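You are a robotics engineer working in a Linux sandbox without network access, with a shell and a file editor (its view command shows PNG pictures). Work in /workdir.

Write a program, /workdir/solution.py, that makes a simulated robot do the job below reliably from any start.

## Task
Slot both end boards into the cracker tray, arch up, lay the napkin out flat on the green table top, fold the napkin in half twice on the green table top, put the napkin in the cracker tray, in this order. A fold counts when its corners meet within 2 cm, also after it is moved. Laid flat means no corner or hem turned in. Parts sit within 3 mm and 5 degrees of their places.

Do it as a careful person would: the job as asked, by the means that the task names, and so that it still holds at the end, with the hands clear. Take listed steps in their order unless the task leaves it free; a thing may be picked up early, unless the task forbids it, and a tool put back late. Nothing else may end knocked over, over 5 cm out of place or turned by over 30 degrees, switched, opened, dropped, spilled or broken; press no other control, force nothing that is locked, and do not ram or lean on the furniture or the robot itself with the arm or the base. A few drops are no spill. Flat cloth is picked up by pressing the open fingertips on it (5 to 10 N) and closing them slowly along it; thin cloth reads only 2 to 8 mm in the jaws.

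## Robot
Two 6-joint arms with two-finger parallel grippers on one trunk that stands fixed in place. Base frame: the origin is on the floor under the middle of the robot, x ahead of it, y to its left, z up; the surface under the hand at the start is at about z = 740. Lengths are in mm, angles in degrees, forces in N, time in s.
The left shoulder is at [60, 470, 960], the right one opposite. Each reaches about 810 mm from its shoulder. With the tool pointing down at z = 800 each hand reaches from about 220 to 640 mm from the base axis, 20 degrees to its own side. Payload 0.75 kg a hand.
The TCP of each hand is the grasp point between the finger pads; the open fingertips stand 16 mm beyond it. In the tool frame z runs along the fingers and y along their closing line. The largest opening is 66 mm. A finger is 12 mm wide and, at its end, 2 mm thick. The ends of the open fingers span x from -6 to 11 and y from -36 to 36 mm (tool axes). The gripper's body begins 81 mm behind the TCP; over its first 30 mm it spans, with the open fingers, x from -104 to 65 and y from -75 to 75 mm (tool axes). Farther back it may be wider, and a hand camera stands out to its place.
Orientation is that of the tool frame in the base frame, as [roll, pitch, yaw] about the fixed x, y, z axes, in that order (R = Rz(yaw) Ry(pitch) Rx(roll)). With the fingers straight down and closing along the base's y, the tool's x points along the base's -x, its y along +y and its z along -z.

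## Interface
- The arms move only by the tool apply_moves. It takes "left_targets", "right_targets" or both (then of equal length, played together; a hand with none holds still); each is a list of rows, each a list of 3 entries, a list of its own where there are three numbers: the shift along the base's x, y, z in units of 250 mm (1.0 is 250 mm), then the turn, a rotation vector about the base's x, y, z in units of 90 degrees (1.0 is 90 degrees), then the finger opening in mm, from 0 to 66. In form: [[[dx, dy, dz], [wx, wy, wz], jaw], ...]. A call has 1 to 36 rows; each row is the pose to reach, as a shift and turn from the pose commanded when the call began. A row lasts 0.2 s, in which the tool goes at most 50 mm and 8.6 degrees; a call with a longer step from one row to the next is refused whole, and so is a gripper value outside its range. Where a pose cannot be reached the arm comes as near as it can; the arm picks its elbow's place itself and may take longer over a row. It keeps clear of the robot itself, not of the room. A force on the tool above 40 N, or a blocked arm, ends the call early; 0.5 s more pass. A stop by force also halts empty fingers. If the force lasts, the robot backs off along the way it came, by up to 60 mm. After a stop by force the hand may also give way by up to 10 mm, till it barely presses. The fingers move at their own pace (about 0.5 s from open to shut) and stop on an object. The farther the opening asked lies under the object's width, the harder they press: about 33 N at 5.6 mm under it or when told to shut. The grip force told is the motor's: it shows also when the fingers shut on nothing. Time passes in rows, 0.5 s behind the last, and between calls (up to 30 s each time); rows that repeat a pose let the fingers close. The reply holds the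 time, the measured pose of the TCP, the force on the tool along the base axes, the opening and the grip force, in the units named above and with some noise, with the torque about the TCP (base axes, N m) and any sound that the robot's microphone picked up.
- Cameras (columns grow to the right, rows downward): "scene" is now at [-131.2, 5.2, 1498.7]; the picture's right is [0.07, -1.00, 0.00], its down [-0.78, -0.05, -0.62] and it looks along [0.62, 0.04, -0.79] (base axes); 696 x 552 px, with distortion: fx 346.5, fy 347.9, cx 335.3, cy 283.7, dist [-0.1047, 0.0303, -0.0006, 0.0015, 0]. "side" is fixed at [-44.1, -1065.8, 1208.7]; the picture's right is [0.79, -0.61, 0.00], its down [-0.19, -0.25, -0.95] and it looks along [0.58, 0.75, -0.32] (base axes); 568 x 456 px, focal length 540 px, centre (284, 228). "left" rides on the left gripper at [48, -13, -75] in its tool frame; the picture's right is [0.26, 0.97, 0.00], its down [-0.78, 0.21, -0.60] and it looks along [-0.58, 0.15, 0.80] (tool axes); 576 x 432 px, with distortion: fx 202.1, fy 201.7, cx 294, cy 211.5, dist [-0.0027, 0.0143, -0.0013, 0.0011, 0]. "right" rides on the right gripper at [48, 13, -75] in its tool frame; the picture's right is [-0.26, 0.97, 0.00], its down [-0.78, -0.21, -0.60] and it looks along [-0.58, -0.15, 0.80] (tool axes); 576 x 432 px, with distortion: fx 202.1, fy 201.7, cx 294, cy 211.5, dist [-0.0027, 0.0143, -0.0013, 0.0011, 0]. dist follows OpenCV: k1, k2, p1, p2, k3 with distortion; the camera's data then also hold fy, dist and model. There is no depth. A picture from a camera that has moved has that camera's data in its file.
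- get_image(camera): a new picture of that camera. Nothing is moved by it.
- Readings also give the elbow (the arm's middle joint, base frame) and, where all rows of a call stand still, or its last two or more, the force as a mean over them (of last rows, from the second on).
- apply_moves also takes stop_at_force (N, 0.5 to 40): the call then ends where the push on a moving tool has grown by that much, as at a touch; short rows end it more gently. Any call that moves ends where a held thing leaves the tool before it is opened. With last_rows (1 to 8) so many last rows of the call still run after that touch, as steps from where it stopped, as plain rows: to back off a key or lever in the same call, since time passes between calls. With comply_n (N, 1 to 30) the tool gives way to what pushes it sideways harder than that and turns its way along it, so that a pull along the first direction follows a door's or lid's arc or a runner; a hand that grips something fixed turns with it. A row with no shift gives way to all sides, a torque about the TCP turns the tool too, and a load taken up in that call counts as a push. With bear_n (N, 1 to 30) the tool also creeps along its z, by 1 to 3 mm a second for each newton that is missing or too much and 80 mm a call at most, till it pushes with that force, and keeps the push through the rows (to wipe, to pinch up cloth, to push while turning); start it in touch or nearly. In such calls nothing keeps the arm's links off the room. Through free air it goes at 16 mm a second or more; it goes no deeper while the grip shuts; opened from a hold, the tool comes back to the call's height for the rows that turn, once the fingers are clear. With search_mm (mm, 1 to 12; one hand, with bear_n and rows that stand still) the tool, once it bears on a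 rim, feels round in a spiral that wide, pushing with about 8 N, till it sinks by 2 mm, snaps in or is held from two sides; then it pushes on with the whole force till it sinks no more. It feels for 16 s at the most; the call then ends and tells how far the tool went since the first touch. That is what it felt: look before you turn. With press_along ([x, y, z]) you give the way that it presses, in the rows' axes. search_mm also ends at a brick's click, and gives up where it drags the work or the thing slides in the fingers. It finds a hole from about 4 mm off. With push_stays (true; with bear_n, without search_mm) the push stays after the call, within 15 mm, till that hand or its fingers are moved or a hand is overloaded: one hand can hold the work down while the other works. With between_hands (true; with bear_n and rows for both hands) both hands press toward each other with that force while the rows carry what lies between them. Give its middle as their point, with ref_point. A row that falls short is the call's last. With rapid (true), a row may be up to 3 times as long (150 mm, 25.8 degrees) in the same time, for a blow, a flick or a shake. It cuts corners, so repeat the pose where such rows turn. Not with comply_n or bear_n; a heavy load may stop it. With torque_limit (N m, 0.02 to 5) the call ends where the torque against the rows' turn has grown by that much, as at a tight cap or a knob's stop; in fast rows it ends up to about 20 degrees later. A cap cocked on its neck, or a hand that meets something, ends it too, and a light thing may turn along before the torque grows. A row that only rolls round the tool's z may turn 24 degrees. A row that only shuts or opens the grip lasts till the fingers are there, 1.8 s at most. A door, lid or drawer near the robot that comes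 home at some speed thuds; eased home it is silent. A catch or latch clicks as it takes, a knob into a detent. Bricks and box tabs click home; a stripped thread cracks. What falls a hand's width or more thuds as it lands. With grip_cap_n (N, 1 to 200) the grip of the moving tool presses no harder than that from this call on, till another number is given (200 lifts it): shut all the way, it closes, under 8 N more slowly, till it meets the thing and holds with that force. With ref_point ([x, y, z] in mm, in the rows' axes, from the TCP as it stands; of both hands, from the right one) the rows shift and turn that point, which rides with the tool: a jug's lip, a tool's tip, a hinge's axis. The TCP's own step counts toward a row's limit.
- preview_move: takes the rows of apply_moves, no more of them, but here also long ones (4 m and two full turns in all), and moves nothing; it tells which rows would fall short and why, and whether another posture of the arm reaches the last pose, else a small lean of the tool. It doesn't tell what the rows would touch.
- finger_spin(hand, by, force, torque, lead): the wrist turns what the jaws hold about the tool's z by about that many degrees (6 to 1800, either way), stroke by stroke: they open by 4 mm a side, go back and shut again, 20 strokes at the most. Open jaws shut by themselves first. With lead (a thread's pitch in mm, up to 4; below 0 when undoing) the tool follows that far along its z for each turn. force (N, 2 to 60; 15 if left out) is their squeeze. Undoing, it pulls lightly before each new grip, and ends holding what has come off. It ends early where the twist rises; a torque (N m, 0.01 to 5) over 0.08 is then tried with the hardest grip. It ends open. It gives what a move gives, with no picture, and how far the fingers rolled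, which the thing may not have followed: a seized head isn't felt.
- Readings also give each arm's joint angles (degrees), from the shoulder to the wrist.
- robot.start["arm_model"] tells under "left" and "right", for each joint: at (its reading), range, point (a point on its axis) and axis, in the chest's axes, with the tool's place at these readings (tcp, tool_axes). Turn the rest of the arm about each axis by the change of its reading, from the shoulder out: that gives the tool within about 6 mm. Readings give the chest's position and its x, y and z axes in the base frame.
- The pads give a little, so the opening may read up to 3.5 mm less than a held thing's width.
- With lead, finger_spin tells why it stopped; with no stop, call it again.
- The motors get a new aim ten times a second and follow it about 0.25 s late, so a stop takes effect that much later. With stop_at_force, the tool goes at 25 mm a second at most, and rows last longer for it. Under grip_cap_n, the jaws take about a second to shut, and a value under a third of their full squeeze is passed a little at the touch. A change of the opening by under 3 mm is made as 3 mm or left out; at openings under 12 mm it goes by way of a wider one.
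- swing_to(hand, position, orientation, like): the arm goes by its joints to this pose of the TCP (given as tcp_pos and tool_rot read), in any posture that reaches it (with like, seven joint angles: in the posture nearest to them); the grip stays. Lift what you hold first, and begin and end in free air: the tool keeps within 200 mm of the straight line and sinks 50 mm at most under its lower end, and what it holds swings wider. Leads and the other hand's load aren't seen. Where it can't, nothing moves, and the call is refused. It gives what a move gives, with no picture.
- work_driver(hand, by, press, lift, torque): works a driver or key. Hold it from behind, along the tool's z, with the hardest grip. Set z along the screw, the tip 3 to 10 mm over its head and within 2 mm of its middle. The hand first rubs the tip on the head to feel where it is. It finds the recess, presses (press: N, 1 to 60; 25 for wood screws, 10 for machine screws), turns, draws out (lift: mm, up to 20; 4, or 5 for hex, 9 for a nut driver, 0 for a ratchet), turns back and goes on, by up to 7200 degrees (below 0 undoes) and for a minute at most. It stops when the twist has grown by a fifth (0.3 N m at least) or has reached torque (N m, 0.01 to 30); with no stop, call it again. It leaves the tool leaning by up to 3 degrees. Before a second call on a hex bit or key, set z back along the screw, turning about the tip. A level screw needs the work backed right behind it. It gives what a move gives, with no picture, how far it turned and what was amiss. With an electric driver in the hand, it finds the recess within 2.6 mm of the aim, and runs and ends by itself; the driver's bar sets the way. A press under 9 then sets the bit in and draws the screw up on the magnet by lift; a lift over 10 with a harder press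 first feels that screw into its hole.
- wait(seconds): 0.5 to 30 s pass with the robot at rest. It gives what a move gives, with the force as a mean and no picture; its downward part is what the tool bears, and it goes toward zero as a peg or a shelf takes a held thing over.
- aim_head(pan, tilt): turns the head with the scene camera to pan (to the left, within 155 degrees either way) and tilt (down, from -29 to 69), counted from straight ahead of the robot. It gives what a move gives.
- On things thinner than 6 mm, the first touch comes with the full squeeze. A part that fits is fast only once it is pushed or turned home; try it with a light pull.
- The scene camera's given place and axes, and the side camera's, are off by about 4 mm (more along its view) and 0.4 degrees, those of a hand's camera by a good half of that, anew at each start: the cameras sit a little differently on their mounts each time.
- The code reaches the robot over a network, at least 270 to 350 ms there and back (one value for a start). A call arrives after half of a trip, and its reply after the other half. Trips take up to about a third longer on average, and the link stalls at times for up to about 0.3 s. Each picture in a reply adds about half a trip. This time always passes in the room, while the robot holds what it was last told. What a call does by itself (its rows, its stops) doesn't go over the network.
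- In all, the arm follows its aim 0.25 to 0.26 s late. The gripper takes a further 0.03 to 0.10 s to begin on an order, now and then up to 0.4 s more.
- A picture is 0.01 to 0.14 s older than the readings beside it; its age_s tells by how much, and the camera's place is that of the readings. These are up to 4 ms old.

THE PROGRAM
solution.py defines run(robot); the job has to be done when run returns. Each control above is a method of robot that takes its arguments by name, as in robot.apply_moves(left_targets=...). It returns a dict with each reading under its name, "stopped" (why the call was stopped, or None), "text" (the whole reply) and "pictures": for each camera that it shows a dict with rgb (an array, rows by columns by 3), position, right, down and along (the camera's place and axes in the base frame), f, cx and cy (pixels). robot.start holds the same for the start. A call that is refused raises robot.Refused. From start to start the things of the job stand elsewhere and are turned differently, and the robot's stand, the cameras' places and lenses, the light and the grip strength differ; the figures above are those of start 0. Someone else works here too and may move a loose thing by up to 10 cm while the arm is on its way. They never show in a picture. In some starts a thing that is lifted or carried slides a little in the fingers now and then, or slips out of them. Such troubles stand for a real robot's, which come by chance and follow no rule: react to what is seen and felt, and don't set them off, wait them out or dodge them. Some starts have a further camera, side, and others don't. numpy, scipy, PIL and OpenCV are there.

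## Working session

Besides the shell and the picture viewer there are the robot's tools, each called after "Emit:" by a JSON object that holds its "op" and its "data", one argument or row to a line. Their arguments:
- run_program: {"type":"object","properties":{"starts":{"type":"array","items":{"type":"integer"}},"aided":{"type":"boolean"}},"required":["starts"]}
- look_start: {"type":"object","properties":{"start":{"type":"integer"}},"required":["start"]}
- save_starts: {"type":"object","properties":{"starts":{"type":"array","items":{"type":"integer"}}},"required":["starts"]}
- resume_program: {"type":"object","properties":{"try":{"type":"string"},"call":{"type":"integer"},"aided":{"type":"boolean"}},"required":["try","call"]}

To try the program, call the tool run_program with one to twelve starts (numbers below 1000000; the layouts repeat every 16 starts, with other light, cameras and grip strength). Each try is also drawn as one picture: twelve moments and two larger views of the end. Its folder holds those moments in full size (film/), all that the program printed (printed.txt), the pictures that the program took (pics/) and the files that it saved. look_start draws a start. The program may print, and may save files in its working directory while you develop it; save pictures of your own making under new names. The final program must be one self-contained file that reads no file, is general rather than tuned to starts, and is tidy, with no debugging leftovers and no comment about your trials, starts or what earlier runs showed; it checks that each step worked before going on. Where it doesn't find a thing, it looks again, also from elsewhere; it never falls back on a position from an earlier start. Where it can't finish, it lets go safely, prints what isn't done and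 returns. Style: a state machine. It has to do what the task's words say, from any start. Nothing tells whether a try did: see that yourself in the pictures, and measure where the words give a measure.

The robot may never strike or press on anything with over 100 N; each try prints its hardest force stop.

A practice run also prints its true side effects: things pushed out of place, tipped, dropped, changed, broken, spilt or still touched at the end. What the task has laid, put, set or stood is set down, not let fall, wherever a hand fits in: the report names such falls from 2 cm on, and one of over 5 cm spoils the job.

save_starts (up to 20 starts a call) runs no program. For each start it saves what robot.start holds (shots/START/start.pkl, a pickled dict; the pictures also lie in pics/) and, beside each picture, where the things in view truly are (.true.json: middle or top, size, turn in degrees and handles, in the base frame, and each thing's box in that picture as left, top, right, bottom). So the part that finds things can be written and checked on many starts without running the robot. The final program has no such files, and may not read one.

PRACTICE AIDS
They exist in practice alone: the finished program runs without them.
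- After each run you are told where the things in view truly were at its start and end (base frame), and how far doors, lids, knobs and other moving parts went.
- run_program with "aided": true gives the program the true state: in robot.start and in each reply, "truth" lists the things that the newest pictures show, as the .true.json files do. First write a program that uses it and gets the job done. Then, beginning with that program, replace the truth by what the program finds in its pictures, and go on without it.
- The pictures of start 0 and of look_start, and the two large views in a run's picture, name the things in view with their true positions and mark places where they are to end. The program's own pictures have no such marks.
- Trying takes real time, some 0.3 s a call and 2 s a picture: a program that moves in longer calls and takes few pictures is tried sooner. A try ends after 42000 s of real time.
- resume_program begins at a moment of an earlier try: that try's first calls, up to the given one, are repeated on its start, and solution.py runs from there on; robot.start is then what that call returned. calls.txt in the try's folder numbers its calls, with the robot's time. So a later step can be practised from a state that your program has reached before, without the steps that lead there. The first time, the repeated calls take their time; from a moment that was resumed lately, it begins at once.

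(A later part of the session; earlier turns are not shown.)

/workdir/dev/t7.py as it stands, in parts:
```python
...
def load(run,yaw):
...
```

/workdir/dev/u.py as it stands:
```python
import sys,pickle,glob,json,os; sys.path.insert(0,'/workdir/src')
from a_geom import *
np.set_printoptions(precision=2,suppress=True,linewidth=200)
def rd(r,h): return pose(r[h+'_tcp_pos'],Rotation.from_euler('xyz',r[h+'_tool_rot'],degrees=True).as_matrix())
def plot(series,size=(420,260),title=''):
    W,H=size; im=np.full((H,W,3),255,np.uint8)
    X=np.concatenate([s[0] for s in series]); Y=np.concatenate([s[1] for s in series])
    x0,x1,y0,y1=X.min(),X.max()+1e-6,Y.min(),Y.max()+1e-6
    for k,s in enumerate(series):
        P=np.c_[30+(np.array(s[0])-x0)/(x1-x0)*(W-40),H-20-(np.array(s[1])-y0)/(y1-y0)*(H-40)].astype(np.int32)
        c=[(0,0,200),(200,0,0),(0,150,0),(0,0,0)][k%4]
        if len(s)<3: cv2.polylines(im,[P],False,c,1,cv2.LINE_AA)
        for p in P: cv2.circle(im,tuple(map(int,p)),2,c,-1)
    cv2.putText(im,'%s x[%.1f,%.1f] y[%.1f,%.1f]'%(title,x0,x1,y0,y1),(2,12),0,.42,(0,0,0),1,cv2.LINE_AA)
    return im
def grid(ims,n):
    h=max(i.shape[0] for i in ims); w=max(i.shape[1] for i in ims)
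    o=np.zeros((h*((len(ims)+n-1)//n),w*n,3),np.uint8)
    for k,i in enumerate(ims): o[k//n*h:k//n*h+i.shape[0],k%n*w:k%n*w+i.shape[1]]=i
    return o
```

View /workdir/runs/044_start0/film.png

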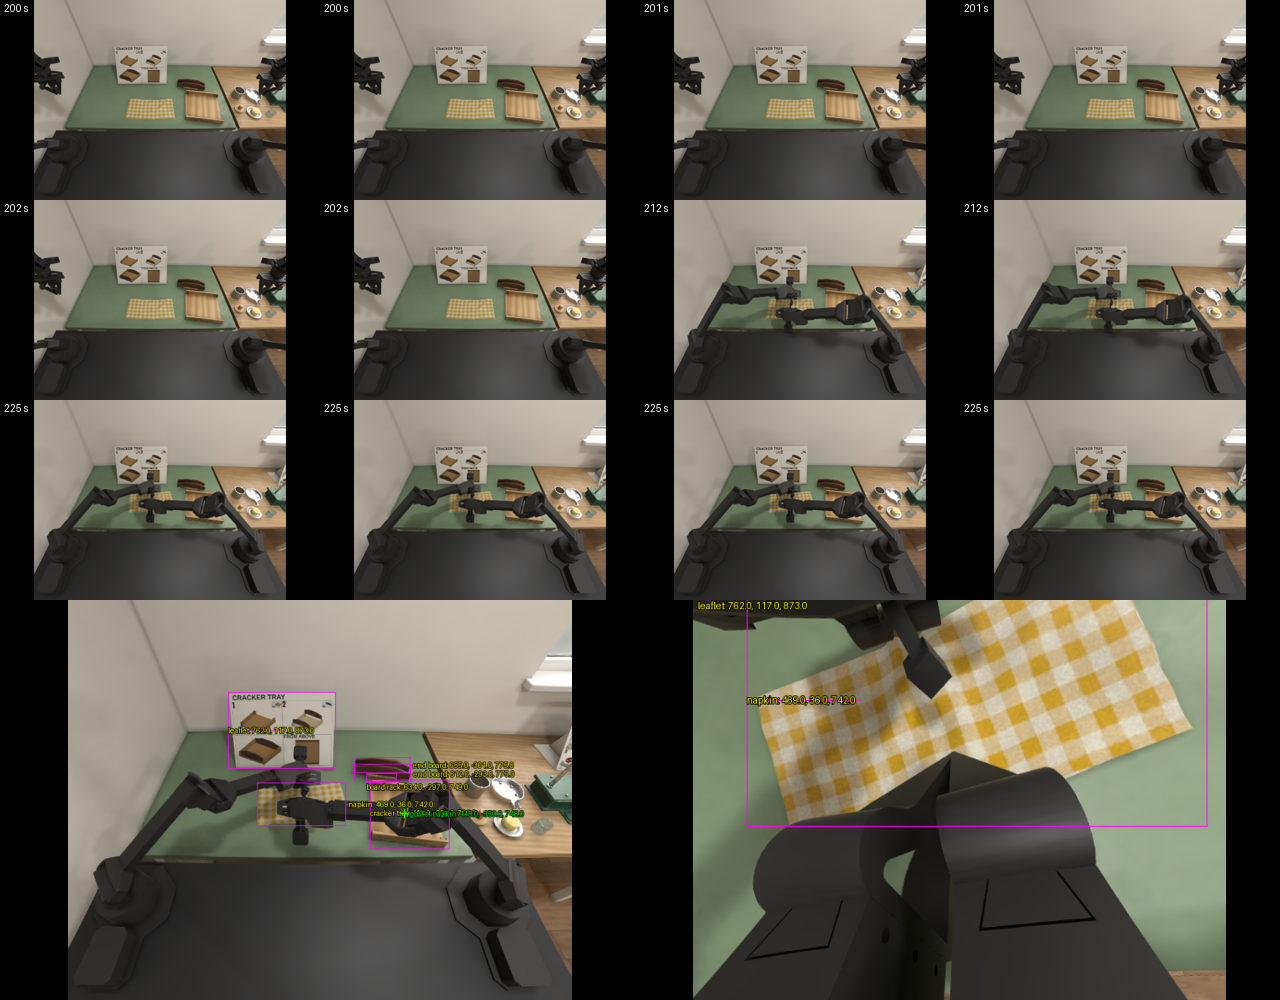

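```bash
cd /workdir; cat dev/lg.py; cd dev; python3 lg.py 044_start0 0 12; cat ../src/c_robot.py
```

```text
# lg.py run first last [hand]: per call pose, force, gap, napkin corners
from v import *
L=pickle.load(open(glob.glob('/workdir/runs/%s*'%sys.argv[1])[0]+'/log.pkl','rb'))
st=(["/workdir/runs/040_start0/state_13.pkl"]+sorted(glob.glob(glob.glob("/workdir/runs/%s*"%sys.argv[1])[0]+"/state_*.pkl")))[-1]; d=pickle.load(open(st,'rb'))
for k in range(int(sys.argv[2]),min(int(sys.argv[3])+1,len(L))):
    n,a,r,_=L[k]
    if 'left_tcp_pos' not in r: print(k,n,a.get('camera'),r.get('refused','')[:150]); continue
    out='%d %s'%(k,{x:y for x,y in a.items() if x in('bear_n','stop_at_force')} or '')
    for h in ('left','right'):
        if h+'_targets' in a:
            A=Arm(h,r); A.offsets=d['arms'][h][0]; out+=' %s[%d] j%d tip %s tilt %.1f F %s gap %.1f'%(h[0],len(a[h+'_targets']),a[h+'_targets'][-1][2],A.tip.round().astype(int),tilt_of(A.pose),A.force.round().astype(int),A.gap)
    t=[t for t in r.get('truth') or [] if t['name']=='napkin']
    print(out,' '.join('(%d,%d,%d)'%(c[0],c[1],c[2]-740) for c in t[0]['own_corners']) if t else '','top %d'%(t[0]['top_z']-740) if t else '',str(r['stopped'] or '')[:80])
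0  (326,212,2) (325,-136,2) (327,-137,1) (328,210,1) top 10 
1 get_image scene 
2  l[34] j46 tip [487  38 790] tilt -0.4 F [1 0 3] gap 45.6 r[34] j46 tip [348  41 812] tilt -0.5 F [1 1 5] gap 46.0 (326,212,2) (325,-136,2) (327,-137,1) (328,210,1) top 10 
3  l[3] j46 tip [486  40 774] tilt 0.2 F [-2  3  2] gap 45.6 r[3] j46 tip [348  41 812] tilt -0.5 F [0 2 5] gap 46.0 (326,212,2) (325,-136,2) (327,-137,1) (328,210,1) top 10 
4  l[7] j46 tip [486  41 769] tilt 0.4 F [-3  4  2] gap 45.6 r[7] j46 tip [348  41 812] tilt -0.5 F [1 2 6] gap 46.0 (326,212,2) (325,-136,2) (327,-137,1) (328,210,1) top 10 
5 {'bear_n': 12.0} l[3] j46 tip [486  40 756] tilt 0.1 F [-2  4  3] gap 45.6 (326,212,2) (325,-136,2) (327,-137,1) (328,210,1) top 10 
6 {'bear_n': 12.0} l[4] j0 tip [489  35 745] tilt -0.6 F [-5  6 14] gap 0.0 (337,210,2) (337,-131,3) (338,-133,1) (336,210,1) top 22 
7 {'bear_n': 5} l[4] j0 tip [489  35 745] tilt -0.5 F [ 2 -1  7] gap 0.0 r[4] j46 tip [348  41 812] tilt -0.6 F [ 0 -2  7] gap 46.0 (337,210,2) (337,-131,3) (338,-133,1) (336,210,1) top 22 
8 {'bear_n': 5} l[9] j0 tip [553  33 745] tilt -0.1 F [-9  7  6] gap 0.0 r[9] j0 tip [411  34 798] tilt 1.2 F [-3 -8  1] gap 0.0 (372,195,2) (405,-138,3) (406,-139,1) (371,195,1) top 18 
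9 get_image right 
10  l[2] j0 tip [552  42 751] tilt 0.8 F [  9 -10  -3] gap 0.0 r[2] j0 tip [419  26 805] tilt 2.0 F [ 2  4 -3] gap 0.0 (372,195,2) (409,-139,3) (410,-140,1) (371,195,1) top 16 


# ---------------------------------------------------------------- the robot

class Setback(Exception):
    """A step did not work out; the state machine looks again and decides what to do."""


JOINT_AXES = (2, 1, 1, 2, 1, 2)
JOINT_GIVE = np.array([0.046, 0.016, 0.021, 0.0, 0.0, 0.0])
PAD_X = 4.2
CAMERA_AT = np.array([48.0, 0.0, -75.0])
BLADE = np.vstack([box([-1.0, 9.4], [0.0, 0.8], [TIP]),
                   [[-17.2, 4.4, -30], [22.5, 4.4, -30], [-13.0, 20.0, -30], [17.4, 23.5, -30]]])
FINGER_COVER = [np.vstack([box([-1, 10], [0, 2], [TIP]), box([-25], [6, 12], [-54]),
                           box([22], [4, 24], [-32]), box([24], [4, 30], [-62])]),
                np.vstack([box([-25, 22], [6, 58], [-70, -40]), box([31], [8, 44], [-70, -46])])]
HAND_COVER = [box([-35, 65], [-78, 78], [-125, -68]), box([-110, 40], [-35, 35], [-215, -100])]


def command_for(q, side):
    """What the soft joints must be told so as to stand at q, on this side (-1 to 1) of their dead bands."""
    upper = rot_y(q[1])
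    fore = upper @ rot_y(q[2])
    levers = np.array([upper[0] @ UPPER_ARM, FOREARM * fore[0, 2],
                       WRIST_TO_TCP * (fore @ rot_z(q[3]) @ rot_y(q[4]))[0, 2]]) / FOREARM
    shoulder, elbow = levers @ [1.0, 0.7, 0.3], levers @ [0.0, 1.0, 0.45]
    return q - [0, shoulder, 0.68 * elbow, 0, 0, 0] + side * [0.25, 0.18 + 0.43 * abs(shoulder), 0.5, 0.15, 0.22, 0.2]


def finger_parts(parts, gap):
    return [(part + [0, gap / 2, 0]) * [1, side, 1] for side in (1, -1) for part in parts]


def tool_pose(point, yaw, lean=0.0, toward=None):
    """The tool with its x toward the bearing yaw and its fingers leaning toward another (or the same) bearing."""
    toward = yaw if toward is None else toward
    return pose(point, turn(-heading(toward + 90) * lean) @ rot_z(yaw + 180) @ rot_y(180))


def tool_yaw(T):
    """The yaw that tool_pose was given for this pose."""
    axis = np.cross(T[:3, 2], -UP)
    return yaw_of(turn(unit(axis) * math.degrees(math.acos(np.clip(-T[2, 2], -1, 1)))) @ T[:3, :3])


def viewing_pose(target, eye, yaw, slant=0.0):
    """The tool with its camera at eye and the target this many degrees off the fingers' line, toward the tool's -x."""
    start = tool_pose((0, 0, 0), yaw, -slant, yaw + 180)[:3, :3]
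    have, want = start @ rot_y(-slant)[:, 2], unit(np.asarray(target) - eye)
    rotation = turn(unit(np.cross(have, want)) * math.degrees(math.acos(np.clip(have @ want, -1, 1)))) @ start
    return pose(eye - rotation @ CAMERA_AT, rotation)


def camera_pose(picture):
    u, _, v = np.linalg.svd(np.column_stack([picture["right"], picture["down"], picture["along"]]))
    return pose(picture["position"], u @ v)


class Arm:
    """One arm: its readings, and what is known about the errors in them."""

    def __init__(self, name, reply):
        self.name, self.jaw, self.scooping = name, 66.0, False
        self.offsets, self.mount = np.zeros(6), np.eye(4)
        self.side, self.floor, self.pressing = np.zeros(6), 0.0, False
        self.read(reply)

    def read(self, reply):
        rotation = Rotation.from_euler("xyz", reply[self.name + "_tool_rot"], degrees=True).as_matrix()
        self.reading = pose(reply[self.name + "_tcp_pos"], rotation)
        self.gap, self.force = reply[self.name + "_finger_gap"], np.array(reply[self.name + "_force"], float)
        told = np.delete(reply[self.name + "_joint angles"], 2) * ([-1, 1, 1, -1, 1, -1] if self.name == "left" else 1)
        exact = joints_for(self.name, self.reading)
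        self.q = exact if exact is not None and np.abs(exact - told).max() < 1.5 else told

    @property
    def pose(self):
        return forward(self.name, self.q + self.offsets)

    @property
    def tip(self):
        return apply(self.pose, [PAD_X, 0, TIP])

    def joints(self, T):
        q = joints_for(self.name, T)
        if q is None:
            raise Setback(f"a pose is out of the {self.name} arm's reach")
        return q - self.offsets

    def commanded(self):
        """The pose that the arm has been told, which lies inside the table while it bears on that."""
        if not self.pressing:
            return forward(self.name, command_for(self.q, self.side))
        levers = np.array([forward(self.name, self.q + step)[:3, 3] - self.reading[:3, 3] for step in np.eye(6)])
        return forward(self.name, command_for(self.q, np.zeros(6)) - JOINT_GIVE * (levers @ self.force))

    def lead(self, rows):
        """The poses to command for rows of (joint angles, opening), each joint led through its dead band."""
        last, commands = self.q, []
        for q, jaw in rows:
            push = np.clip(np.abs(q - last) / 0.08 - 0.5, 0, 1)
            self.side, last = self.side + push * (np.sign(q - last) - self.side), np.where(push > 0, q, last)
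            commands.append((forward(self.name, command_for(q, self.side)), jaw))
        return commands

    def slack(self, T):
        """Degrees left to the nearest joint's end or the wrist's straight posture; below 0 out of reach."""
        q = joints_for(self.name, T)
        if q is None:
            return -90.0
        q = q - self.offsets
        return min(np.min(q - JOINT_LOW), np.min(JOINT_HIGH - q), q[4] - 8.0)

    def nearest(self, T):
        """This pose, leaning outward as much as it takes to bring it within reach."""
        axis = -heading(bearing(T[:3, 3] - SHOULDER[self.name]) + 90)
        leaning = (pose(T[:3, 3], turn(axis * lean) @ T[:3, :3]) for lean in (0, 4, 8, -8, 14, -14, 22, 32))
        return next((P for P in leaning if self.slack(P) > 1), T)

    def route(self, A, B):
        """Poses from A to B that turn about the vertical, the way that the wrist allows."""
        a, b = self.joints(A), self.joints(B)
        likely = (b - a) @ [1, 0, 0, -0.5, 0, -1]
        swing, poses = likely + wrap(tool_yaw(B) - tool_yaw(A) - likely), [A]
        for part in (0.2, 0.4, 0.6, 0.8):
            T = blend(A @ pose(rotation=A[:3, :3].T @ rot_z(part * swing) @ A[:3, :3]),
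                      B @ pose(rotation=B[:3, :3].T @ rot_z((part - 1) * swing) @ B[:3, :3]), part)
            inward, plain = heading(bearing(SHOULDER[self.name] - T[:3, 3])), a + part * (b - a)
            nearer = (shifted(T, inward * step) for step in (0, 15, 30, 60, 90))
            poses.append(next((P for P in nearer if self.slack(P) > 1 and np.abs(self.joints(P) - plain).max() < 60),
                              forward(self.name, plain + self.offsets)))
        return poses + [B]

    def covers(self):
        """Convex hulls round the arm's links, in the base frame."""
        q = self.q + self.offsets
        upper = pose(SHOULDER[self.name], rot_z(q[0]) @ rot_y(q[1]))
        fore = upper @ pose(UPPER_ARM, rot_y(q[2]))
        return ([apply(upper, box([-35, 35], [-55, 55], [-60, 330])),
                 apply(fore, box([-35, 35], [-50, 50], [-90, 130])), apply(fore, box([-38, 38], [-35, 35], [130, 330]))]
                + [apply(self.pose, part) for part in HAND_COVER + finger_parts(FINGER_COVER, self.gap)])


class Rig:
    """Moves the arms to true poses and takes pictures with calibrated cameras."""

    def __init__(self, robot):
        self.robot = robot
        self.left, self.right = Arm("left", robot.start), Arm("right", robot.start)
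        self.head_error, self.head_doubt = np.eye(4), (5.0, 0.4)

    def call(self, control, **arguments):
        try:
            reply = getattr(self.robot, control)(**arguments)
        except self.robot.Refused as refusal:
            raise Setback(f"{control} was refused: {refusal}") from None
        if "left_tcp_pos" in reply:
            self.left.read(reply)
            self.right.read(reply)
        return reply

    def look(self, arm=None, shift=1.0, twist=0.4):
        """A picture from an arm's camera, or from the scene camera."""
        name = "scene" if arm is None else arm.name
        picture = self.call("get_image", camera=name)["pictures"][name]
        if arm is None:
            shot = Shot(picture, Frame(camera_pose(picture) @ self.head_error, Play(*self.head_doubt)))
        else:
            hand = Frame(arm.pose, Play(shift, twist))
            shot = Shot(picture, Frame(inverse(arm.reading) @ camera_pose(picture) @ arm.mount, parent=hand))
            shot.hand = hand
            for part in finger_parts(FINGER_COVER, arm.gap):
                shot.hide(apply(arm.pose, part), 3)
        for other in (self.left, self.right):
            for part in other.covers() if other is not arm else ():
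                shot.hide(part, 2)
        shot.trim_hidden()
        return shot

    def play(self, tracks, **options):
        """Runs rows (joint angles, opening) per arm, with long steps parted and in as many calls as it takes."""
        pressing, commands = "bear_n" in options, {}
        for arm in tracks:
            arm.pressing &= not pressing
            commands[arm], arm.pressing = [(arm.commanded(), arm.jaw)], pressing
        for rows in zip(*[arm.lead(rows) for arm, rows in tracks.items()]):
            count = math.ceil(max(np.max(np.divide(apart(done[-1][0], T), [48.0, 8.3]), initial=0.1)
                                  for done, (T, _) in zip(commands.values(), rows)))
            for done, (T, jaw) in zip(commands.values(), rows):
                done += [(blend(done[-1][0], T, (k + 1) / count), jaw) for k in range(count)]
        for first in range(0, max(map(len, commands.values())) - 1, 36):
            parts = {arm: rows[first:first + 37] for arm, rows in commands.items()}
            reply = self.call("apply_moves", **options, **{arm.name + "_targets": [
                [((T[:3, 3] - start[:3, 3]) / 250).tolist(), (turn_vector(T[:3, :3] @ start[:3, :3].T) / 90).tolist(), float(jaw)]
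                for T, jaw in rows] for arm, ((start, _), *rows) in parts.items()})
            for arm, rows in parts.items():
                arm.jaw = rows[-1][1]
            if reply["stopped"] or any(apart(arm.reading, rows[-1][0])[0] > 70 for arm, rows in parts.items()):
                break
        return reply

    def move(self, paths, jaw=None, speed=170.0, hold=0, by_joints=False, **options):
        """Moves arms together along paths of true poses, at this many mm a second at most."""
        paths = {arm: [arm.pose] + (path if isinstance(path, list) else [path]) for arm, path in paths.items()}
        tracks = {arm: [] for arm in paths}
        for leg in range(1, len(next(iter(paths.values())))):
            curves = {arm: self.curve(arm, *path[leg - 1:leg + 1], by_joints) for arm, path in paths.items()}
            count = max(self.row_count(arm, curve, speed) for arm, curve in curves.items())
            for arm, curve in curves.items():
                opening = arm.jaw if jaw is None else jaw.get(arm, arm.jaw) if isinstance(jaw, dict) else jaw
                tracks[arm] += [(curve((k + 1) / count), opening) for k in range(count)]
        return self.play({arm: rows + rows[-1:] * hold for arm, rows in tracks.items()}, **options)

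    @staticmethod
    def curve(arm, A, B, by_joints):
        if by_joints:
            a, b = arm.joints(A), arm.joints(B)
            return lambda part: a + part * (b - a)
        return lambda part: arm.joints(blend(A, B, part))

    @staticmethod
    def row_count(arm, curve, speed):
        poses = [forward(arm.name, curve(part)) for part in np.linspace(0, 1, 7)]
        length, angle = 6 * np.max([apart(a, b) for a, b in zip(poses, poses[1:])], axis=0)
        return max(math.ceil(length / min(speed * 0.2, 36.0)), math.ceil(angle / 6.2), 1)

    def settle(self, goals, within=1.5, tries=2):
        """Corrects the arms until they stand this close to their goals."""
        for _ in range(tries):
            off = {arm: T for arm, T in goals.items() if np.dot(apart(arm.pose, T), [1.0, 1.5]) > within}
            if off:
                self.move(off, speed=80)

    def travel(self, goals, jaw=None, height=900.0):
        """Takes arms to poses by way of a safe height."""
        paths = {}
        for arm, goal in goals.items():
            paths[arm] = arm.route(*(self.raised(arm, T, height) for T in (arm.pose, goal))) + [goal]
        reply = self.move(paths, jaw, by_joints=True)
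        for arm, goal in goals.items():
            if reply["stopped"] or apart(arm.pose, goal)[0] > 30:
                raise Setback(f"the {arm.name} arm did not arrive")

    @staticmethod
    def raised(arm, T, height):
        for part in (1.0, 0.75, 0.5, 0.25):
            higher = shifted(T, UP * part * max(height - T[2, 3], 0))
            if arm.slack(higher) > 0:
                return higher
        return T

    def grip(self, arms, jaw, **options):
        """Opens or shuts the fingers where the hands stand."""
        return self.play({arm: [(arm.q, jaw)] * 2 for arm in arms}, **options)
```

```bash
cd /workdir/dev; python3 - <<'E'
from v import *
L=pickle.load(open('/workdir/runs/044_start0/log.pkl','rb'))
for k in (2,3,4,5):
    print(k,L[k][2].get('text','')[:900].replace('\n',' | '))
    print()
E
cat ../src/e_reach.py; cat ../src/h_plans.py
```

```text
2 time: 211.3 | left_tcp_pos: [481.8, 38.2, 805.2] | left_tool_rot: [177.9, 30.0, 174.5] | left_force: [1.3, -0.5, 2.6] | left_ft_torque: [0.08, 0.05, 0.02] | left_finger_gap: 45.6 | left_grasp_force: 0.1 | left_joint angles: [53.2, 49.5, 0.0, 66.4, -31.5, 48.9, 66.0] | left_elbow: [220.1, 256.1, 1108.9] | right_tcp_pos: [334.1, 39.6, 822.4] | right_tool_rot: [179.7, -40.8, -0.3] | right_force: [0.9, 0.7, 5.1] | right_ft_torque: [-0.1, 0.57, 0.1] | right_finger_gap: 46.0 | right_grasp_force: 0.0 | right_joint angles: [74.3, 48.9, 0.0, 68.7, -46.9, 60.1, -81.7] | right_elbow: [131.8, -214.9, 1113.1] | right hand out of reach, approached as far as the arm can: row 34 (row 34: the arm would meet the robot's body; short by 23.0 mm and 0.0 degrees) | left joints allow a turn about the tool's z of: [240.0, -110.0] | right joints allow a turn about the tool's z of: [0.0, 0.0] | chest position: [-0.1, -0.2, 960.1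] | chest axes: [[1.0, 0.0

3 time: 212.5 | left_tcp_pos: [480.6, 40.1, 788.7] | left_tool_rot: [177.2, 29.6, 174.2] | left_force: [-2.4, 2.8, 1.9] | left_ft_torque: [0.02, 0.06, -0.01] | left_finger_gap: 45.6 | left_grasp_force: 0.1 | left_joint angles: [53.2, 51.2, 0.0, 66.6, -32.0, 48.1, 66.8] | left_elbow: [222.1, 253.2, 1102.1] | right_tcp_pos: [334.0, 39.7, 822.2] | right_tool_rot: [179.7, -40.8, -0.3] | right_force: [0.3, 1.6, 4.9] | right_ft_torque: [-0.12, 0.94, 0.09] | right_finger_gap: 46.0 | right_grasp_force: 0.1 | right_joint angles: [74.4, 48.9, 0.0, 68.8, -46.9, 60.0, -81.6] | right_elbow: [131.2, -215.1, 1111.9] | right hand out of reach, approached as far as the arm can: row 1 (row 1: the arm would meet the robot's body; short by 19.0 mm and 0.0 degrees) | left joints allow a turn about the tool's z of: [240.0, -100.0] | right joints allow a turn about the tool's z of: [0.0, 0.0] | chest position: [-0.1, -0.2, 960.1] | chest axes: [[1.0, 0.

4 time: 213.7 | left_tcp_pos: [480.0, 40.5, 783.9] | left_tool_rot: [177.0, 29.4, 174.1] | left_force: [-3.1, 3.7, 1.6] | left_ft_torque: [0.03, 0.07, -0.01] | left_finger_gap: 45.6 | left_grasp_force: 0.1 | left_joint angles: [53.2, 51.6, 0.0, 66.5, -32.2, 47.9, 66.9] | left_elbow: [223.2, 252.0, 1099.0] | right_tcp_pos: [334.0, 39.6, 822.1] | right_tool_rot: [179.7, -40.8, -0.4] | right_force: [1.4, 1.6, 6.3] | right_ft_torque: [-0.14, 1.07, 0.08] | right_finger_gap: 46.0 | right_grasp_force: 0.1 | right_joint angles: [74.4, 48.9, 0.0, 68.8, -46.9, 60.0, -81.6] | right_elbow: [131.2, -215.1, 1111.9] | right hand out of reach, approached as far as the arm can: row 1 (row 1: the arm would meet the robot's body; short by 9.0 mm and 0.0 degrees) | left joints allow a turn about the tool's z of: [240.0, -100.0] | right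 joints allow a turn about the tool's z of: [0.0, 0.0] | chest position: [-0.1, -0.2, 960.1] | chest axes: [[1.0, 0.0

5 time: 215.3 | left_tcp_pos: [480.3, 39.8, 770.8] | left_tool_rot: [177.4, 29.6, 174.3] | left_force: [-2.5, 4.2, 3.2] | left_mean force: [-2.84, 4.6, 2.08] | left_ft_torque: [0.06, 0.04, -0.02] | left_finger_gap: 45.6 | left_grasp_force: 0.0 | left_joint angles: [53.2, 53.1, 0.0, 66.5, -33.0, 46.4, 68.3] | left_elbow: [225.0, 249.0, 1093.0] | right_tcp_pos: [334.0, 39.6, 822.1] | right_tool_rot: [179.8, -40.8, -0.4] | right_force: [1.2, 1.3, 6.8] | right_mean force: [1.01, 1.04, 6.71] | right_ft_torque: [-0.1, 1.14, 0.04] | right_finger_gap: 46.0 | right_grasp_force: 0.0 | right_joint angles: [74.4, 48.9, 0.0, 68.8, -46.9, 60.0, -81.6] | right_elbow: [131.2, -215.1, 1111.9] | left joints allow a turn about the tool's z of: [240.0, -100.0] | chest position: [-0.1, -0.2, 960.1] | chest axes: [[1.0, 0.0, 0.0], [0.0, 1.0, 0.0], [0.0, 0.0, 1.0]] | head pan, tilt: [0.0, 52.1]



# ---------------------------------------------------------------- the table at one look, and where the hands can go

PLATFORM_X, PLATFORM_TOP, NEAREST_TOUCH, LOW_THINGS = 176.0, 828.0, 230.0, 68.0
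DOWN = [0.0, 0.0, -1.0]
PINCH_GAP, STROKE_GAP, SCOOP_GAP, FULL_GAP = 46.0, 12.0, 50.0, 66.0


def tip_pose(point, yaw, lean=0.0, toward=None):
    """Like tool_pose, for the point between the fingertips."""
    return tool_pose(point, yaw, lean, toward) @ pose([-PAD_X, 0, -TIP])


def touch_pose(point, yaw, lean, toward, gap):
    """Like tool_pose, for the lowest part of the fingertips."""
    rotation = tool_pose((0, 0, 0), yaw, lean, toward)[:3, :3]
    ends = box([-1.0, 9.4], [-gap / 2, gap / 2], [TIP]) @ rotation.T
    return pose(point - ends[ends[:, 2] < ends[:, 2].min() + 0.3].mean(axis=0), rotation)


def tip_of(T):
    return apply(T, [PAD_X, 0, TIP])


def tilt_of(T):
    """By how many degrees the fingertip on the tool's +y side stands higher than the other."""
    return math.degrees(math.asin(T[2, 1]))


def about_tips(T, swing):
    """The pose turned about its fingertips by a rotation vector."""
    return pose(tip_of(T) + turn(swing) @ (T[:3, 3] - tip_of(T)), turn(swing) @ T[:3, :3])


def tipped(T, angle):
    """The pose with its tilt grown by this angle."""
    return about_tips(T, unit(np.cross(T[:3, 1], UP)) * angle)


def hand_points(gap):
    """Points on the outside of the hand behind the fingertips, in the tool's axes."""
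    half, carriers = gap / 2, min(gap / 2 + 56, 75)
    return np.vstack([box([-8, 16], [-half - 11, half + 11], [-5]), box([-17, 23], [-half - 24, half + 24], [-30]),
                      box([-25, 31], [-carriers, 0, carriers], [-48]), box([70], [-25, 0, 25], [-72, -110]),
                      box([-35, 15, 62], [-76, -38, 0, 38, 76], [-78, -110]),
                      box([-106, -70], [-35, 0, 35], [-92, -130, -170, -215])])


def depth_in(mask):
    """For each cell, how many cells it lies inside the mask; below 0 outside."""
    return ndimage.distance_transform_edt(mask) - ndimage.distance_transform_edt(~mask)


def cloth_mask(shot, chart, z, allowed):
    """The chart's cells that the gingham covers: its yellow checks and what is not green round them."""
    pixels = chart.pixels(shot, z)
    red, yellow, light = (shot.sample(image, pixels) for image in (shot.red, shot.yellow, shot.light))
    other = (red > 0.095) & (red < 0.42) & (light * np.exp(red) > 0.8) & shot.clear(pixels) & allowed
    checks = other & (yellow > 0.3)
    pale = other & (red < 0.24) & (light > 0.7)
    near = 18 / chart.cell
    other = grown(grown(other, 2), -2)
    parts = patches(grown(checks & grown(pale, near), 1.9 * near) & grown(other, -2))
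    if not parts:
        return None
    core = max(parts, key=lambda part: np.sum(part & checks))
    if np.sum(core & checks) * chart.cell ** 2 < 250:
        return None
    return ndimage.binary_fill_holes(grown(core, 3) & other)


class Table:
    """The table top in a picture of the scene camera: the napkin, the free space and the height of all else."""

    def __init__(self, shot, tray):
        self.chart = chart = Chart((60, 960), (-760, 760), 2.0)
        green, top = table_region(shot, chart)
        pixels = chart.pixels(shot, TABLE_Z)
        light, self.yellow = shot.sample(shot.light, pixels), shot.sample(shot.yellow, pixels)
        self.red = shot.sample(shot.rgb[..., 0], pixels) / shot.table_rgb[0]
        lit = (green & (light > 0.8)).sum(axis=1)
        self.near = chart.x[np.argmax(lit > 0.45 * np.maximum(green.sum(axis=1), 200)), 0]
        top &= chart.x >= self.near
        rim = apply(tray, box([-127, 127], [-130, 130], [0, 45]))
        beside = ~chart.polygon(np.vstack([rim, shot.on_level(shot.pixels(rim))]))
        self.cloth = cloth_mask(shot, chart, TABLE_Z + 1, grown(top, 12) & beside)
        free = green | ~shot.clear(pixels) | (False if self.cloth is None else grown(self.cloth, 4))
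        free = grown(grown(free, 4), -4) & beside & top
        front = (chart.x < self.near + 8) & (chart.y < chart.y[top].max() - 10)
        self.berth = chart.cell * depth_in(free | front & beside)
        depth = chart.cell * ndimage.distance_transform_edt(~(free | front))
        paper = grown(grown(~free & (self.yellow < -0.09) & (light > 0.85), -3), 24)
        height = np.where(paper | ~top, np.minimum(3.3 * depth, 280), np.minimum(8 * depth, LOW_THINGS))
        height[~beside] = LOW_THINGS
        height[chart.polygon(apply(tray, box([-112, 112], [-107, 107], [0])))] = TRAY_FLOOR
        height[chart.x < PLATFORM_X] = PLATFORM_TOP - TABLE_Z
        self.height = TABLE_Z + ndimage.maximum_filter(height, 7)

    def at(self, image, points):
        cells = np.clip(self.chart.cells(points).round().astype(int), 0, np.array(image.shape) - 1)
        return image[cells[..., 0], cells[..., 1]]

    def admits(self, T, gap):
        """Whether a hand at this pose keeps clear of the table and of what stands on it."""
        points = apply(T, hand_points(gap))
        return np.all(points[:, 2] > self.at(self.height, points) + 4)

    def crowding(self, points, margin, front):
        """By how many mm each set of points comes too near to other things, and reaches over this front line."""
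        return (np.maximum(margin - self.at(self.berth, points).min(axis=-1), 0),
                np.maximum(front - points[..., 0].min(axis=-1), 0))

    def bears(self, arm, T, gap):
        """The arm's slack for setting the fingertips down in this pose; below 0 if it cannot."""
        if tip_of(T)[0] < max(NEAREST_TOUCH, self.near + 4):
            return -1.0
        slack = min(arm.slack(T), arm.slack(shifted(T, UP * 45))) - 3
        return slack if slack < 0 or self.admits(T, gap) else -1.0

    def stances(self, arm, point, along, gap=PINCH_GAP):
        """(cost, pose) for both open fingertips on the table about a point, closing along a bearing."""
        found = []
        for yaw, lean in itertools.product((along + 90, along - 90), range(-40, 41, 5)):
            T = touch_pose(np.array([point[0], point[1], TABLE_Z]), yaw, lean, yaw, gap)
            slack = self.bears(arm, T, gap)
            if slack > 0:
                found.append(((lean / 25) ** 2 + effort(arm, T, slack), T))
        return found

    def scoops(self, arm, point, inward):
        """(cost, pose) for fingers that point inward, the lower one under an edge that stands up at a point."""
        found = []
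        for lean, side, skew in itertools.product((42, 36, 30), (90, -90), (0, -15, 15, -30, 30)):
            toward = bearing(inward) + skew
            T = touch_pose(np.array([point[0], point[1], TABLE_Z]), toward + side, lean, toward, SCOOP_GAP)
            slack = min(self.bears(arm, T, SCOOP_GAP), arm.slack(backed(T)) - 3)
            if slack > 0:
                found.append(((42 - lean) / 10 + (skew / 20) ** 2 + effort(arm, T, slack), T))
        return found

    def holds(self, arm, point, yaw, aim, last, twist):
        """(cost, pose) for the shut fingertips at a point in the air, best pointing along aim, coming from the last pose."""
        found, outward = [], bearing(np.asarray(point) - SHOULDER[arm.name])
        roll, low, upright = arm.joints(last)[5], point[2] < TABLE_Z + 25, aim[2] < -0.99
        leans = [(0, 0, 0)] + [(0, lean, outward + side) for lean in range(8, 81, 8)
                               for side in (0, -35, 35, -70, 70, -120, 120, 180) if abs(side) < 60 or lean < 40]
        if upright:
            leans += [(off, lean, yaw + off + side) for lean in range(6, 49, 6) for side in (0, 180)
                      for off in ({0, -twist, twist, -twist / 2, twist / 2} if low else (0,))]
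        else:
            leans += [(0, lean, bearing(aim) + side) for lean in range(10, 51, 8) for side in (0, -20, 20)]
        for off, lean, toward in leans:
            T = tip_pose(point, yaw + off, lean, toward)
            slack = arm.slack(T)
            if slack > 4 and abs(arm.joints(T)[5] - roll) < 120 and self.admits(T, PINCH_GAP if low and upright else 12):
                found.append((math.degrees(math.acos(min(T[:3, 2] @ aim, 1))) / 30 + abs(off) / 40 + apart(T, last)[1] / 60
                              + max(14 - slack, 0) / 4 + 2 * (low and upright and askew(T)), T))
        return found

    def carry(self, start, stations, twist=0.0):
        """Paths of poses from the start poses through stations (per arm: fingertip point, yaw and aim), or None."""
        paths, last = {arm: [] for arm in start}, start
        for station in stations:
            found = best_together({arm: self.holds(arm, *station[arm], last[arm], twist) for arm in start}, 12)
            if found is None or any(arm.slack(blend(last[arm], T, part)) < 1
                                    for arm, T in found[1].items() for part in (0.25, 0.5, 0.75)):
                return None
            last = found[1]
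            for arm, T in last.items():
                paths[arm].append(T)
        return paths

    def strokes(self, arm, start, end):
        """(cost, first pose) for fingertips that slide over the table from one point to another."""
        found = []
        outward = bearing(max(start - SHOULDER[arm.name], end - SHOULDER[arm.name], key=np.linalg.norm))
        for off, lean, side in itertools.product((0, -40, 40, -80, 80), range(0, 55, 9), (0, -45, 45, 180)):
            first = touch_pose(start, outward + 180 + off, lean, outward + side, STROKE_GAP)
            slack = self.bears(arm, shifted(first, end - start), STROKE_GAP) if lean or not side else -1.0
            for part in (0, 0.5):
                slack = slack if slack < 0 else min(slack, self.bears(arm, shifted(first, part * (end - start)), STROKE_GAP))
            if slack > 0:
                found.append(((lean / 25) ** 2 + (off / 90) ** 2 + max(11 - slack, 0) / 6, first))
        return found


def backed(T):
    """The pose drawn back along its fingers."""
    return T @ pose([0, 0, -55])


def effort(arm, T, slack):
    """A cost for a pose near the end of the arm's reach or of its wrist's roll."""
    return max(11 - slack, 0) / 6 + (max(abs(arm.joints(T)[5]) - 100, 0) / 50) ** 2


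def askew(T):
    return abs(tilt_of(T)) > 0.6


def hands_apart(poses, gap):
    if len(poses) < 2:
        return True
    return (math.dist(*(apply(T, [0, 0, -WRIST_TO_TCP]) for T in poses)) > 185
            and spatial.distance.cdist(*(apply(T, hand_points(gap)) for T in poses)).min() > 34)


def best_together(options, gap):
    """The cheapest (cost, pose per arm) of each arm's options with which the hands keep apart, or None."""
    lists = [sorted(found, key=lambda option: option[0])[:24] for found in options.values()]
    for choice in sorted(itertools.product(*lists), key=lambda choice: sum(option[0] for option in choice)):
        if hands_apart([option[1] for option in choice], gap):
            return sum(option[0] for option in choice), {arm: option[1] for arm, option in zip(options, choice)}
    return None


# ---------------------------------------------------------------- plans for the napkin

CORNER_INSET, HEM_INSET, CREASE_INSET, STACK_INSET = 15.0, 13.0, 16.0, 21.0
UPPER_INSET, UPPER_SHIFT, LOWER_INSET = 18.0, 20.0, 6.0
WHOLE_HANG, HALF_HANG, STACK_HANG, WHOLE_SPAN = 290.0, 155.0, 180.0, 298.0
< truncated lines 231-321 >
...   for cost, lay in sorted(ranked, key=lambda item: item[0]):
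        if len(tried) >= 30 or plans and (len(tried) >= 8 or min(plan[0] for plan in plans) < cost + 0.6):
            break
        if any(np.linalg.norm(lay.end - other.end) + 100 * np.linalg.norm(lay.travel - other.travel) < 22 for other in tried):
            continue
        tried.append(lay)
        ahead, course = outlook(lay), course_of(lay)
        top = np.array([pair.middle[0], pair.middle[1], course[0][2]])
        stations = [pair.station(pair.middle + UP * 30), pair.station(top)] if lift else []
        stations.append(pair.station((top + course[0]) / 2 + UP * 15, pair.line + wrap(lay.line - pair.line) / 2))
        stations += [pair.station(place, lay.line) for place in course]
        paths = ahead < np.inf and table.carry(pair.poses, stations, twist)
        if paths:
            plans.append((cost + ahead + 0.7 * sum(askew(path[-1]) for path in paths.values()), lay, paths))
    return min(plans, key=lambda plan: plan[0], default=None)


def free_middle(table):
    """The middle of the place where the napkin has most room to lie open within both arms' reach."""
    def cost(item):
        return item[0] + (np.linalg.norm(item[1].end - [400 + SIDE / 2, 50, TABLE_Z]) / 50) ** 2

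    lay = min(lays(table, SIDE + 20, SIDE, [90], [-1], [SIDE], 6), key=cost)[1]
    return lay.end - SIDE / 2 * lay.travel


def openings(table, home, way, span):
    """(cost, lay) of the lays that spread the whole napkin, toward the robot (way 1) or away from it."""
    return [(cost + (np.linalg.norm(lay.end - SIDE / 2 * lay.travel - home) / 45) ** 2
             + ((lay.line - 90) / 25) ** 2 + strain(lay, span, WHOLE_HANG, HEM_LEAD), lay)
            for cost, lay in lays(table, SIDE + 10, SIDE, (70, 80, 90, 100, 110), [way], (360, 385, 410), 8)]


def hem_first(table, paths, travel):
    """The paths of a hem course with the fingers pointing ahead while they come down, so that the hem lands ahead."""
    def pointing(arm, T):
        ahead = math.degrees(math.asin(T[:3, 2] @ travel))
        turned = (about_tips(T, np.cross(travel, UP) * max(lean - ahead, 0)) for lean in (26, 18, 10))
        return next((P for P in turned if arm.slack(P) > 3 and table.admits(P, 2)), T)

    return {arm: path[:-3] + [pointing(arm, T) for T in path[-3:-1]] + path[-2:] for arm, path in paths.items()}


def plan_opening(table, pair, home, way):
    """(lay, paths) that lay hanging cloth out open, in this way if it can be."""
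    for way in (way, -way):
        plan = best_lay(table, pair, openings(table, home, way, pair.span), Lay.hem_course, lift=False, twist=36)
        if plan:
            return plan[1], hem_first(table, plan[2], plan[1].travel)
    raise Setback("there is no room to lay the napkin out")


def plan_lift(table, pair, home):
    """Paths that lift held cloth off the table, with the hands side by side over its free middle; or None."""
    top = np.array([min(home[0], 420), min(home[1], 90), TABLE_Z + SIDE + 30])
    swing = wrap(90 - pair.line)
    return table.carry(pair.poses, [pair.station(pair.middle + UP * 30)] + [
        pair.station(pair.middle + (top - pair.middle) * [part ** 2, part ** 2, part], pair.line + swing * part ** 2)
        for part in (0.45, 0.75, 1.0)])


def edge_grasps(table, cloth, arms, a, b, margin):
    """(cost, poses) to pinch the cloth at both ends of a stretch of its outline, for either order of the hands."""
    ends, found = [], []
    for tip, along in ((a, unit(b - a)), (b, unit(a - b))):
        spots = [(cloth.spot(tip, bearing(along) + 90 + skew, PINCH_GAP, margin), skew) for skew in (0, -15, 15, -30, 30, -50, 50)]
        ends.append((tip, along, [(spot, skew) for spot, skew in spots if spot is not None]))
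    for order in (ends, ends[::-1]):
        if order[0][1][1] < 0.3:
            found.append(best_together({arm: [
                (0.5 * cost + (abs(skew) / 25) ** 1.5 + max(np.linalg.norm(spot - tip) - 44, 0) / 15, T) for spot, skew in spots
                for cost, T in table.stances(arm, spot, bearing(along) + 90 + skew)]
                for arm, (tip, along, spots) in zip(arms, order)}, PINCH_GAP))
    return [grasp for grasp in found if grasp and Pair(grasp[1]).span > 110]


def plan_hang(table, cloth, arms, home, leading, margin):
    """(poses, way to lay) for the best edge to lift the napkin by; or None."""
    lay_cost = {way: min(cost for cost, _ in openings(table, home, way, WHOLE_SPAN)) for way in (1, -1)}
    plans = []
    for cost, a, b in cloth.edges(leading)[:8]:
        if plans and cost > min(plan[0] for plan in plans) - 0.3:
            break
        for effort, poses in edge_grasps(table, cloth, arms, a, b, margin):
            pair = Pair(poses)
            way = 1 if np.cross(b - a, UP) @ heading(pair.line + 90) > 0 else -1
            if plan_lift(table, pair, home):
                plans.append((cost + 0.4 * effort + 0.15 * (lay_cost[way] - min(lay_cost.values())), poses, way))
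    return min(plans, key=lambda plan: plan[0])[1:] if plans else None


def plan_drag(table, cloth, arms, goal):
    """{arm: (first pose, shift)} for a stroke that slides the napkin toward a goal by its foremost part; or None."""
    shift, options = goal - cloth.middle, []
    inner = cloth.points[table.chart.value(cloth.depth, cloth.points) > 16]
    for arm, ahead in itertools.product(arms, (200, 50, 0) if len(inner) else ()):
        start = inner[np.linalg.norm(inner - cloth.middle - ahead * unit(shift), axis=1).argmin()]
        for part in (1.0, 0.8, 0.6):
            found = table.strokes(arm, start, start + part * shift)
            options += [(cost + 10 * (1 - part) + (200 - ahead) / 150, {arm: (T, part * shift)}) for cost, T in found]
            if found:
                break
    return min(options, key=lambda option: option[0])[1] if options else None


def hem_pull(table, cloth, arms, hem):
    """(cost, strokes) that pull a hem straight and out to where it belongs, or None."""
    a, b, c, d = np.roll(cloth.corners, -hem, axis=0)
    peaks, along = np.roll(cloth.peaks, -hem, axis=0)[:2], unit(b - a + c - d)
    outward = np.cross(along, UP)
    starts = [cloth.spot(peak, 0, 0, 13) for peak in peaks]
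    goals = (c + d) / 2 + SIDE * outward + np.outer([-1, 1], along) * (SIDE / 2 + 3)
    least = np.max((peaks - goals) @ outward)
    for extra in (28, 18, 8, -4, -20, -40):
        ends = goals + outward * max(extra, least)
        shifts, found = ends - peaks, []
        if table.at(table.berth, ends).min() < 4 or ends[:, 0].min() < table.near + 4:
            continue
        for order in ([0, 1], [1, 0]):
            if unit(starts[order[0]] - starts[order[1]])[1] > -0.3:
                choice = best_together({arm: table.strokes(arm, starts[k], starts[k] + shifts[k])
                                        for arm, k in zip(arms, order)}, STROKE_GAP)
                if choice:
                    found.append((choice[0] + (28 - extra) / 10, {arm: (choice[1][arm], shifts[k]) for arm, k in zip(arms, order)}))
        if found:
            return min(found, key=lambda option: option[0])
    return None


def plan_smoothing(table, cloth, arms, pulled):
    """(strokes, outward direction) for the hem that most needs pulling, given the directions pulled so far; or None."""
    plans = []
    for hem in range(4):
        a, b, c, d = np.roll(cloth.peaks, -hem, axis=0)
        outward = unit(a + b - c - d)
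        pull = hem_pull(table, cloth, arms, hem)
        if pull and max(np.linalg.norm(shift) for _, shift in pull[1].values()) > 10:
            drawn = sum(shift @ outward for _, shift in pull[1].values())
            gain = (1.5 * max(SIDE - math.dist(a, b), 0) + cloth.ragged[hem] + 0.4 * abs(cloth.skew)
                    + 0.5 * min(max(2 * SIDE - math.dist(a, d) - math.dist(b, c), 0), 0.6 * drawn))
            plans.append((pull[0] - gain * 0.35 ** sum(outward @ old > 0.7 for old in pulled), pull[1], outward))
    return min(plans, key=lambda plan: plan[0])[1:] if plans else None


def fold_grasp(table, arms, ends, insets, skews=(0, -12, 12, -24, 24)):
    """The best (cost, poses) to pinch a fold line this far inside its two ends, or None."""
    found = []
    for order in ([0, 1], [1, 0]):
        inward = unit(ends[order[1]] - ends[order[0]])
        if inward[1] < 0.3:
            found.append(best_together({arm: [(cost + (skew / 15) ** 2, T) for skew in skews for cost, T in table.stances(
                arm, ends[k] + sign * inward * (insets[k] + PINCH_GAP / 2 * math.sin(math.radians(abs(skew)))),
                bearing(inward) + 90 + skew)] for arm, k, sign in zip(arms, order, (1, -1))}, PINCH_GAP))
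    return min(((*f, {}) for f in found if f), key=lambda f: f[0], default=None)


def doubled_grasp(table, arms, hems, crease):
    """The best (cost, poses, {arm: pose that draws the upper hem back}) to lift two layers by a fold line, or None."""
    found, inward = [], unit(crease - hems)
    along = bearing(inward) + 90
    for at_hems, at_crease in (arms, arms[::-1]):
        if inward[1] * (1 if at_hems.name == "left" else -1) > 0.35:
            continue
        upper = [(cost, T) for cost, T in table.stances(at_hems, hems + inward * UPPER_INSET, along)
                 if table.bears(at_hems, shifted(T, inward * UPPER_SHIFT), PINCH_GAP) > 0]
        options = {at_hems: [(cost, T) for cost, T in table.stances(at_hems, hems + inward * LOWER_INSET, along)
                             if T[:3, 2] @ inward > 0.3],
                   at_crease: table.stances(at_crease, crease - inward * CREASE_INSET, along)}
        grasp = upper and best_together({arm: options[arm] for arm in arms}, PINCH_GAP)
        if grasp:
            cost, first = min(((cost + apart(T, grasp[1][at_hems])[1] / 90, T) for cost, T in upper), key=lambda option: option[0])
            found.append((grasp[0] + cost, grasp[1], {at_hems: (first, inward * UPPER_SHIFT)}))
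    return min(found, key=lambda grasp: grasp[0], default=None)


def stack_grasps(table, arm, corner, inward):
    """(cost, pose) to pinch the folded napkin at the corner where its four corners lie."""
    found, tip = [], corner + inward * math.sqrt(2) * STACK_INSET
    for skew in (0, -22, 22, -45, 45):
        point = tip + heading(bearing(inward) + skew) * PINCH_GAP / 2
        found += [(cost + abs(skew) / 25, T) for cost, T in table.stances(arm, point, bearing(inward) + skew)]
    return sorted(found, key=lambda option: option[0])


def next_fold(table, arms, lay, roughly):
    """The cost of pinching the napkin for its second fold after this lay."""
    crease, hems, inward = lay.end + 12 * lay.travel, lay.end - HALF_HANG * lay.travel, lay.travel
    if roughly:
        return min((pinch_strain(scooping, hems, inward) + pinch_strain(pinching, crease, inward) + scoop_strain(scooping, hems, inward)
                    for scooping, pinching, side in (("left", "right", 1), ("right", "left", -1)) if inward[1] * side < 0.35))
    grasp = doubled_grasp(table, arms, hems, crease)
    return 0.4 * grasp[0] if grasp else np.inf


def next_carry(table, arm, lay, side, roughly):
    """The cost of pinching the napkin's four corners after this lay, with the first fold's hems to this side."""
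    corner, inward = lay.end - HALF_HANG * lay.travel + side * lay.across * SIDE / 4, unit(lay.travel - side * lay.across)
    if roughly:
        return pinch_strain(arm.name, corner + 50 * inward, np.cross(inward, UP)) / 4
    grasps = stack_grasps(table, arm, corner, inward)
    return 0.4 * grasps[0][0] if grasps else np.inf


def plan_fold(table, arms, corners, open_side):
    """(grasp poses, ridge poses, lay, paths) that halve the napkin; open_side is where the hems of a first fold lie, or None."""
    middles, second = (corners + np.roll(corners, -1, axis=0)) / 2, open_side is not None
    choices = sorted((middles[[0, 2]], middles[[1, 3]]), key=lambda ends: np.linalg.norm(ends[0] - ends[1]))
    if second:
        grasps = [doubled_grasp(table, arms, *sorted(choices[0], key=lambda end: -end @ open_side))]
    else:
        grasps = [fold_grasp(table, arms, ends, (HEM_INSET, HEM_INSET)) for ends in choices]
    for _, poses, ridges in sorted(filter(None, grasps), key=lambda grasp: grasp[0]):
        pair = Pair(poses, ease=0.0)

        def outlook(lay, roughly=False):
            if second:
                return next_carry(table, arms[1], lay, np.sign(open_side @ heading(pair.line)), roughly)
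            return next_fold(table, arms, lay, roughly)

        lines = [line for line in pair.line + np.arange(-90, 91, 15) if -10 < wrap(line - 90) + 90 < 190]
        goal = np.array([400, 20, TABLE_Z] if second else [430, 75, TABLE_Z])
        ranked = [(cost + (np.linalg.norm(lay.end - 70 * lay.travel - goal) / 70) ** 2 + strain(lay, pair.span, HALF_HANG)
                   + (wrap(lay.line - pair.line) / 50) ** 2 + outlook(lay, True), lay)
                  for cost, lay in lays(table, pair.span + 30, HALF_HANG + 8, lines, (1, -1), (200, 225, 250), 1)]
        plan = best_lay(table, pair, ranked, Lay.fold_course, outlook)
        if plan:
            return poses, ridges, plan[1], plan[2]
    raise Setback("there is no way to fold the napkin where it lies")


def plan_stowing(table, arm, corner, inward, tray):
    """(grasp pose, lay, paths) that carry the folded napkin by a corner and lay it along a diagonal of the tray."""
    plans, high = [], TABLE_Z + LOW_THINGS + STACK_HANG + 50
    for cost, T in stack_grasps(table, arm, corner, inward)[:12:3]:
        start = tip_of(T)
        for diagonal in yaw_of(tray) + np.array([45, 135, 225, 315]):
            lay = Lay(tray[:3, 3] + heading(diagonal) * (SIDE / 2 / math.sqrt(2) + 5), diagonal - 90, 1, SIDE / math.sqrt(2) + 24)
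            course = [place + UP * TRAY_FLOOR for place in lay.hem_course(STACK_HANG, math.sqrt(2) * STACK_INSET + DRAW_GAP / 2, 22)]
            over = np.array([course[0][0], course[0][1], high])
            top = np.array([start[0], start[1], high]) + inward * 60
            swing = wrap(diagonal + 180 - bearing(inward))
            for swing in (swing, swing - 360 * np.sign(swing))[:1 + (abs(swing) > 120)]:
                marks = [(start + UP * 30, 0), (top, 0)] + [(top + part * (over - top), part) for part in (0.33, 0.67, 1)]
                paths = table.carry({arm: T}, [{arm: (place + UP * arm.floor, tool_yaw(T) + part * swing, DOWN)}
                                               for place, part in marks + [(place, 1) for place in course]], 20)
                if paths:
                    last = paths[arm][-1]
                    plans.append((cost + abs(swing) / 120 + 8 * (1 + last[2, 2]) + 2 * askew(last), T, lay, paths))
    if not plans:
        raise Setback("there is no way to take the napkin to the tray")
    _, T, lay, paths = min(plans, key=lambda plan: plan[0])
    return T, lay, hem_first(table, paths, lay.travel)
```

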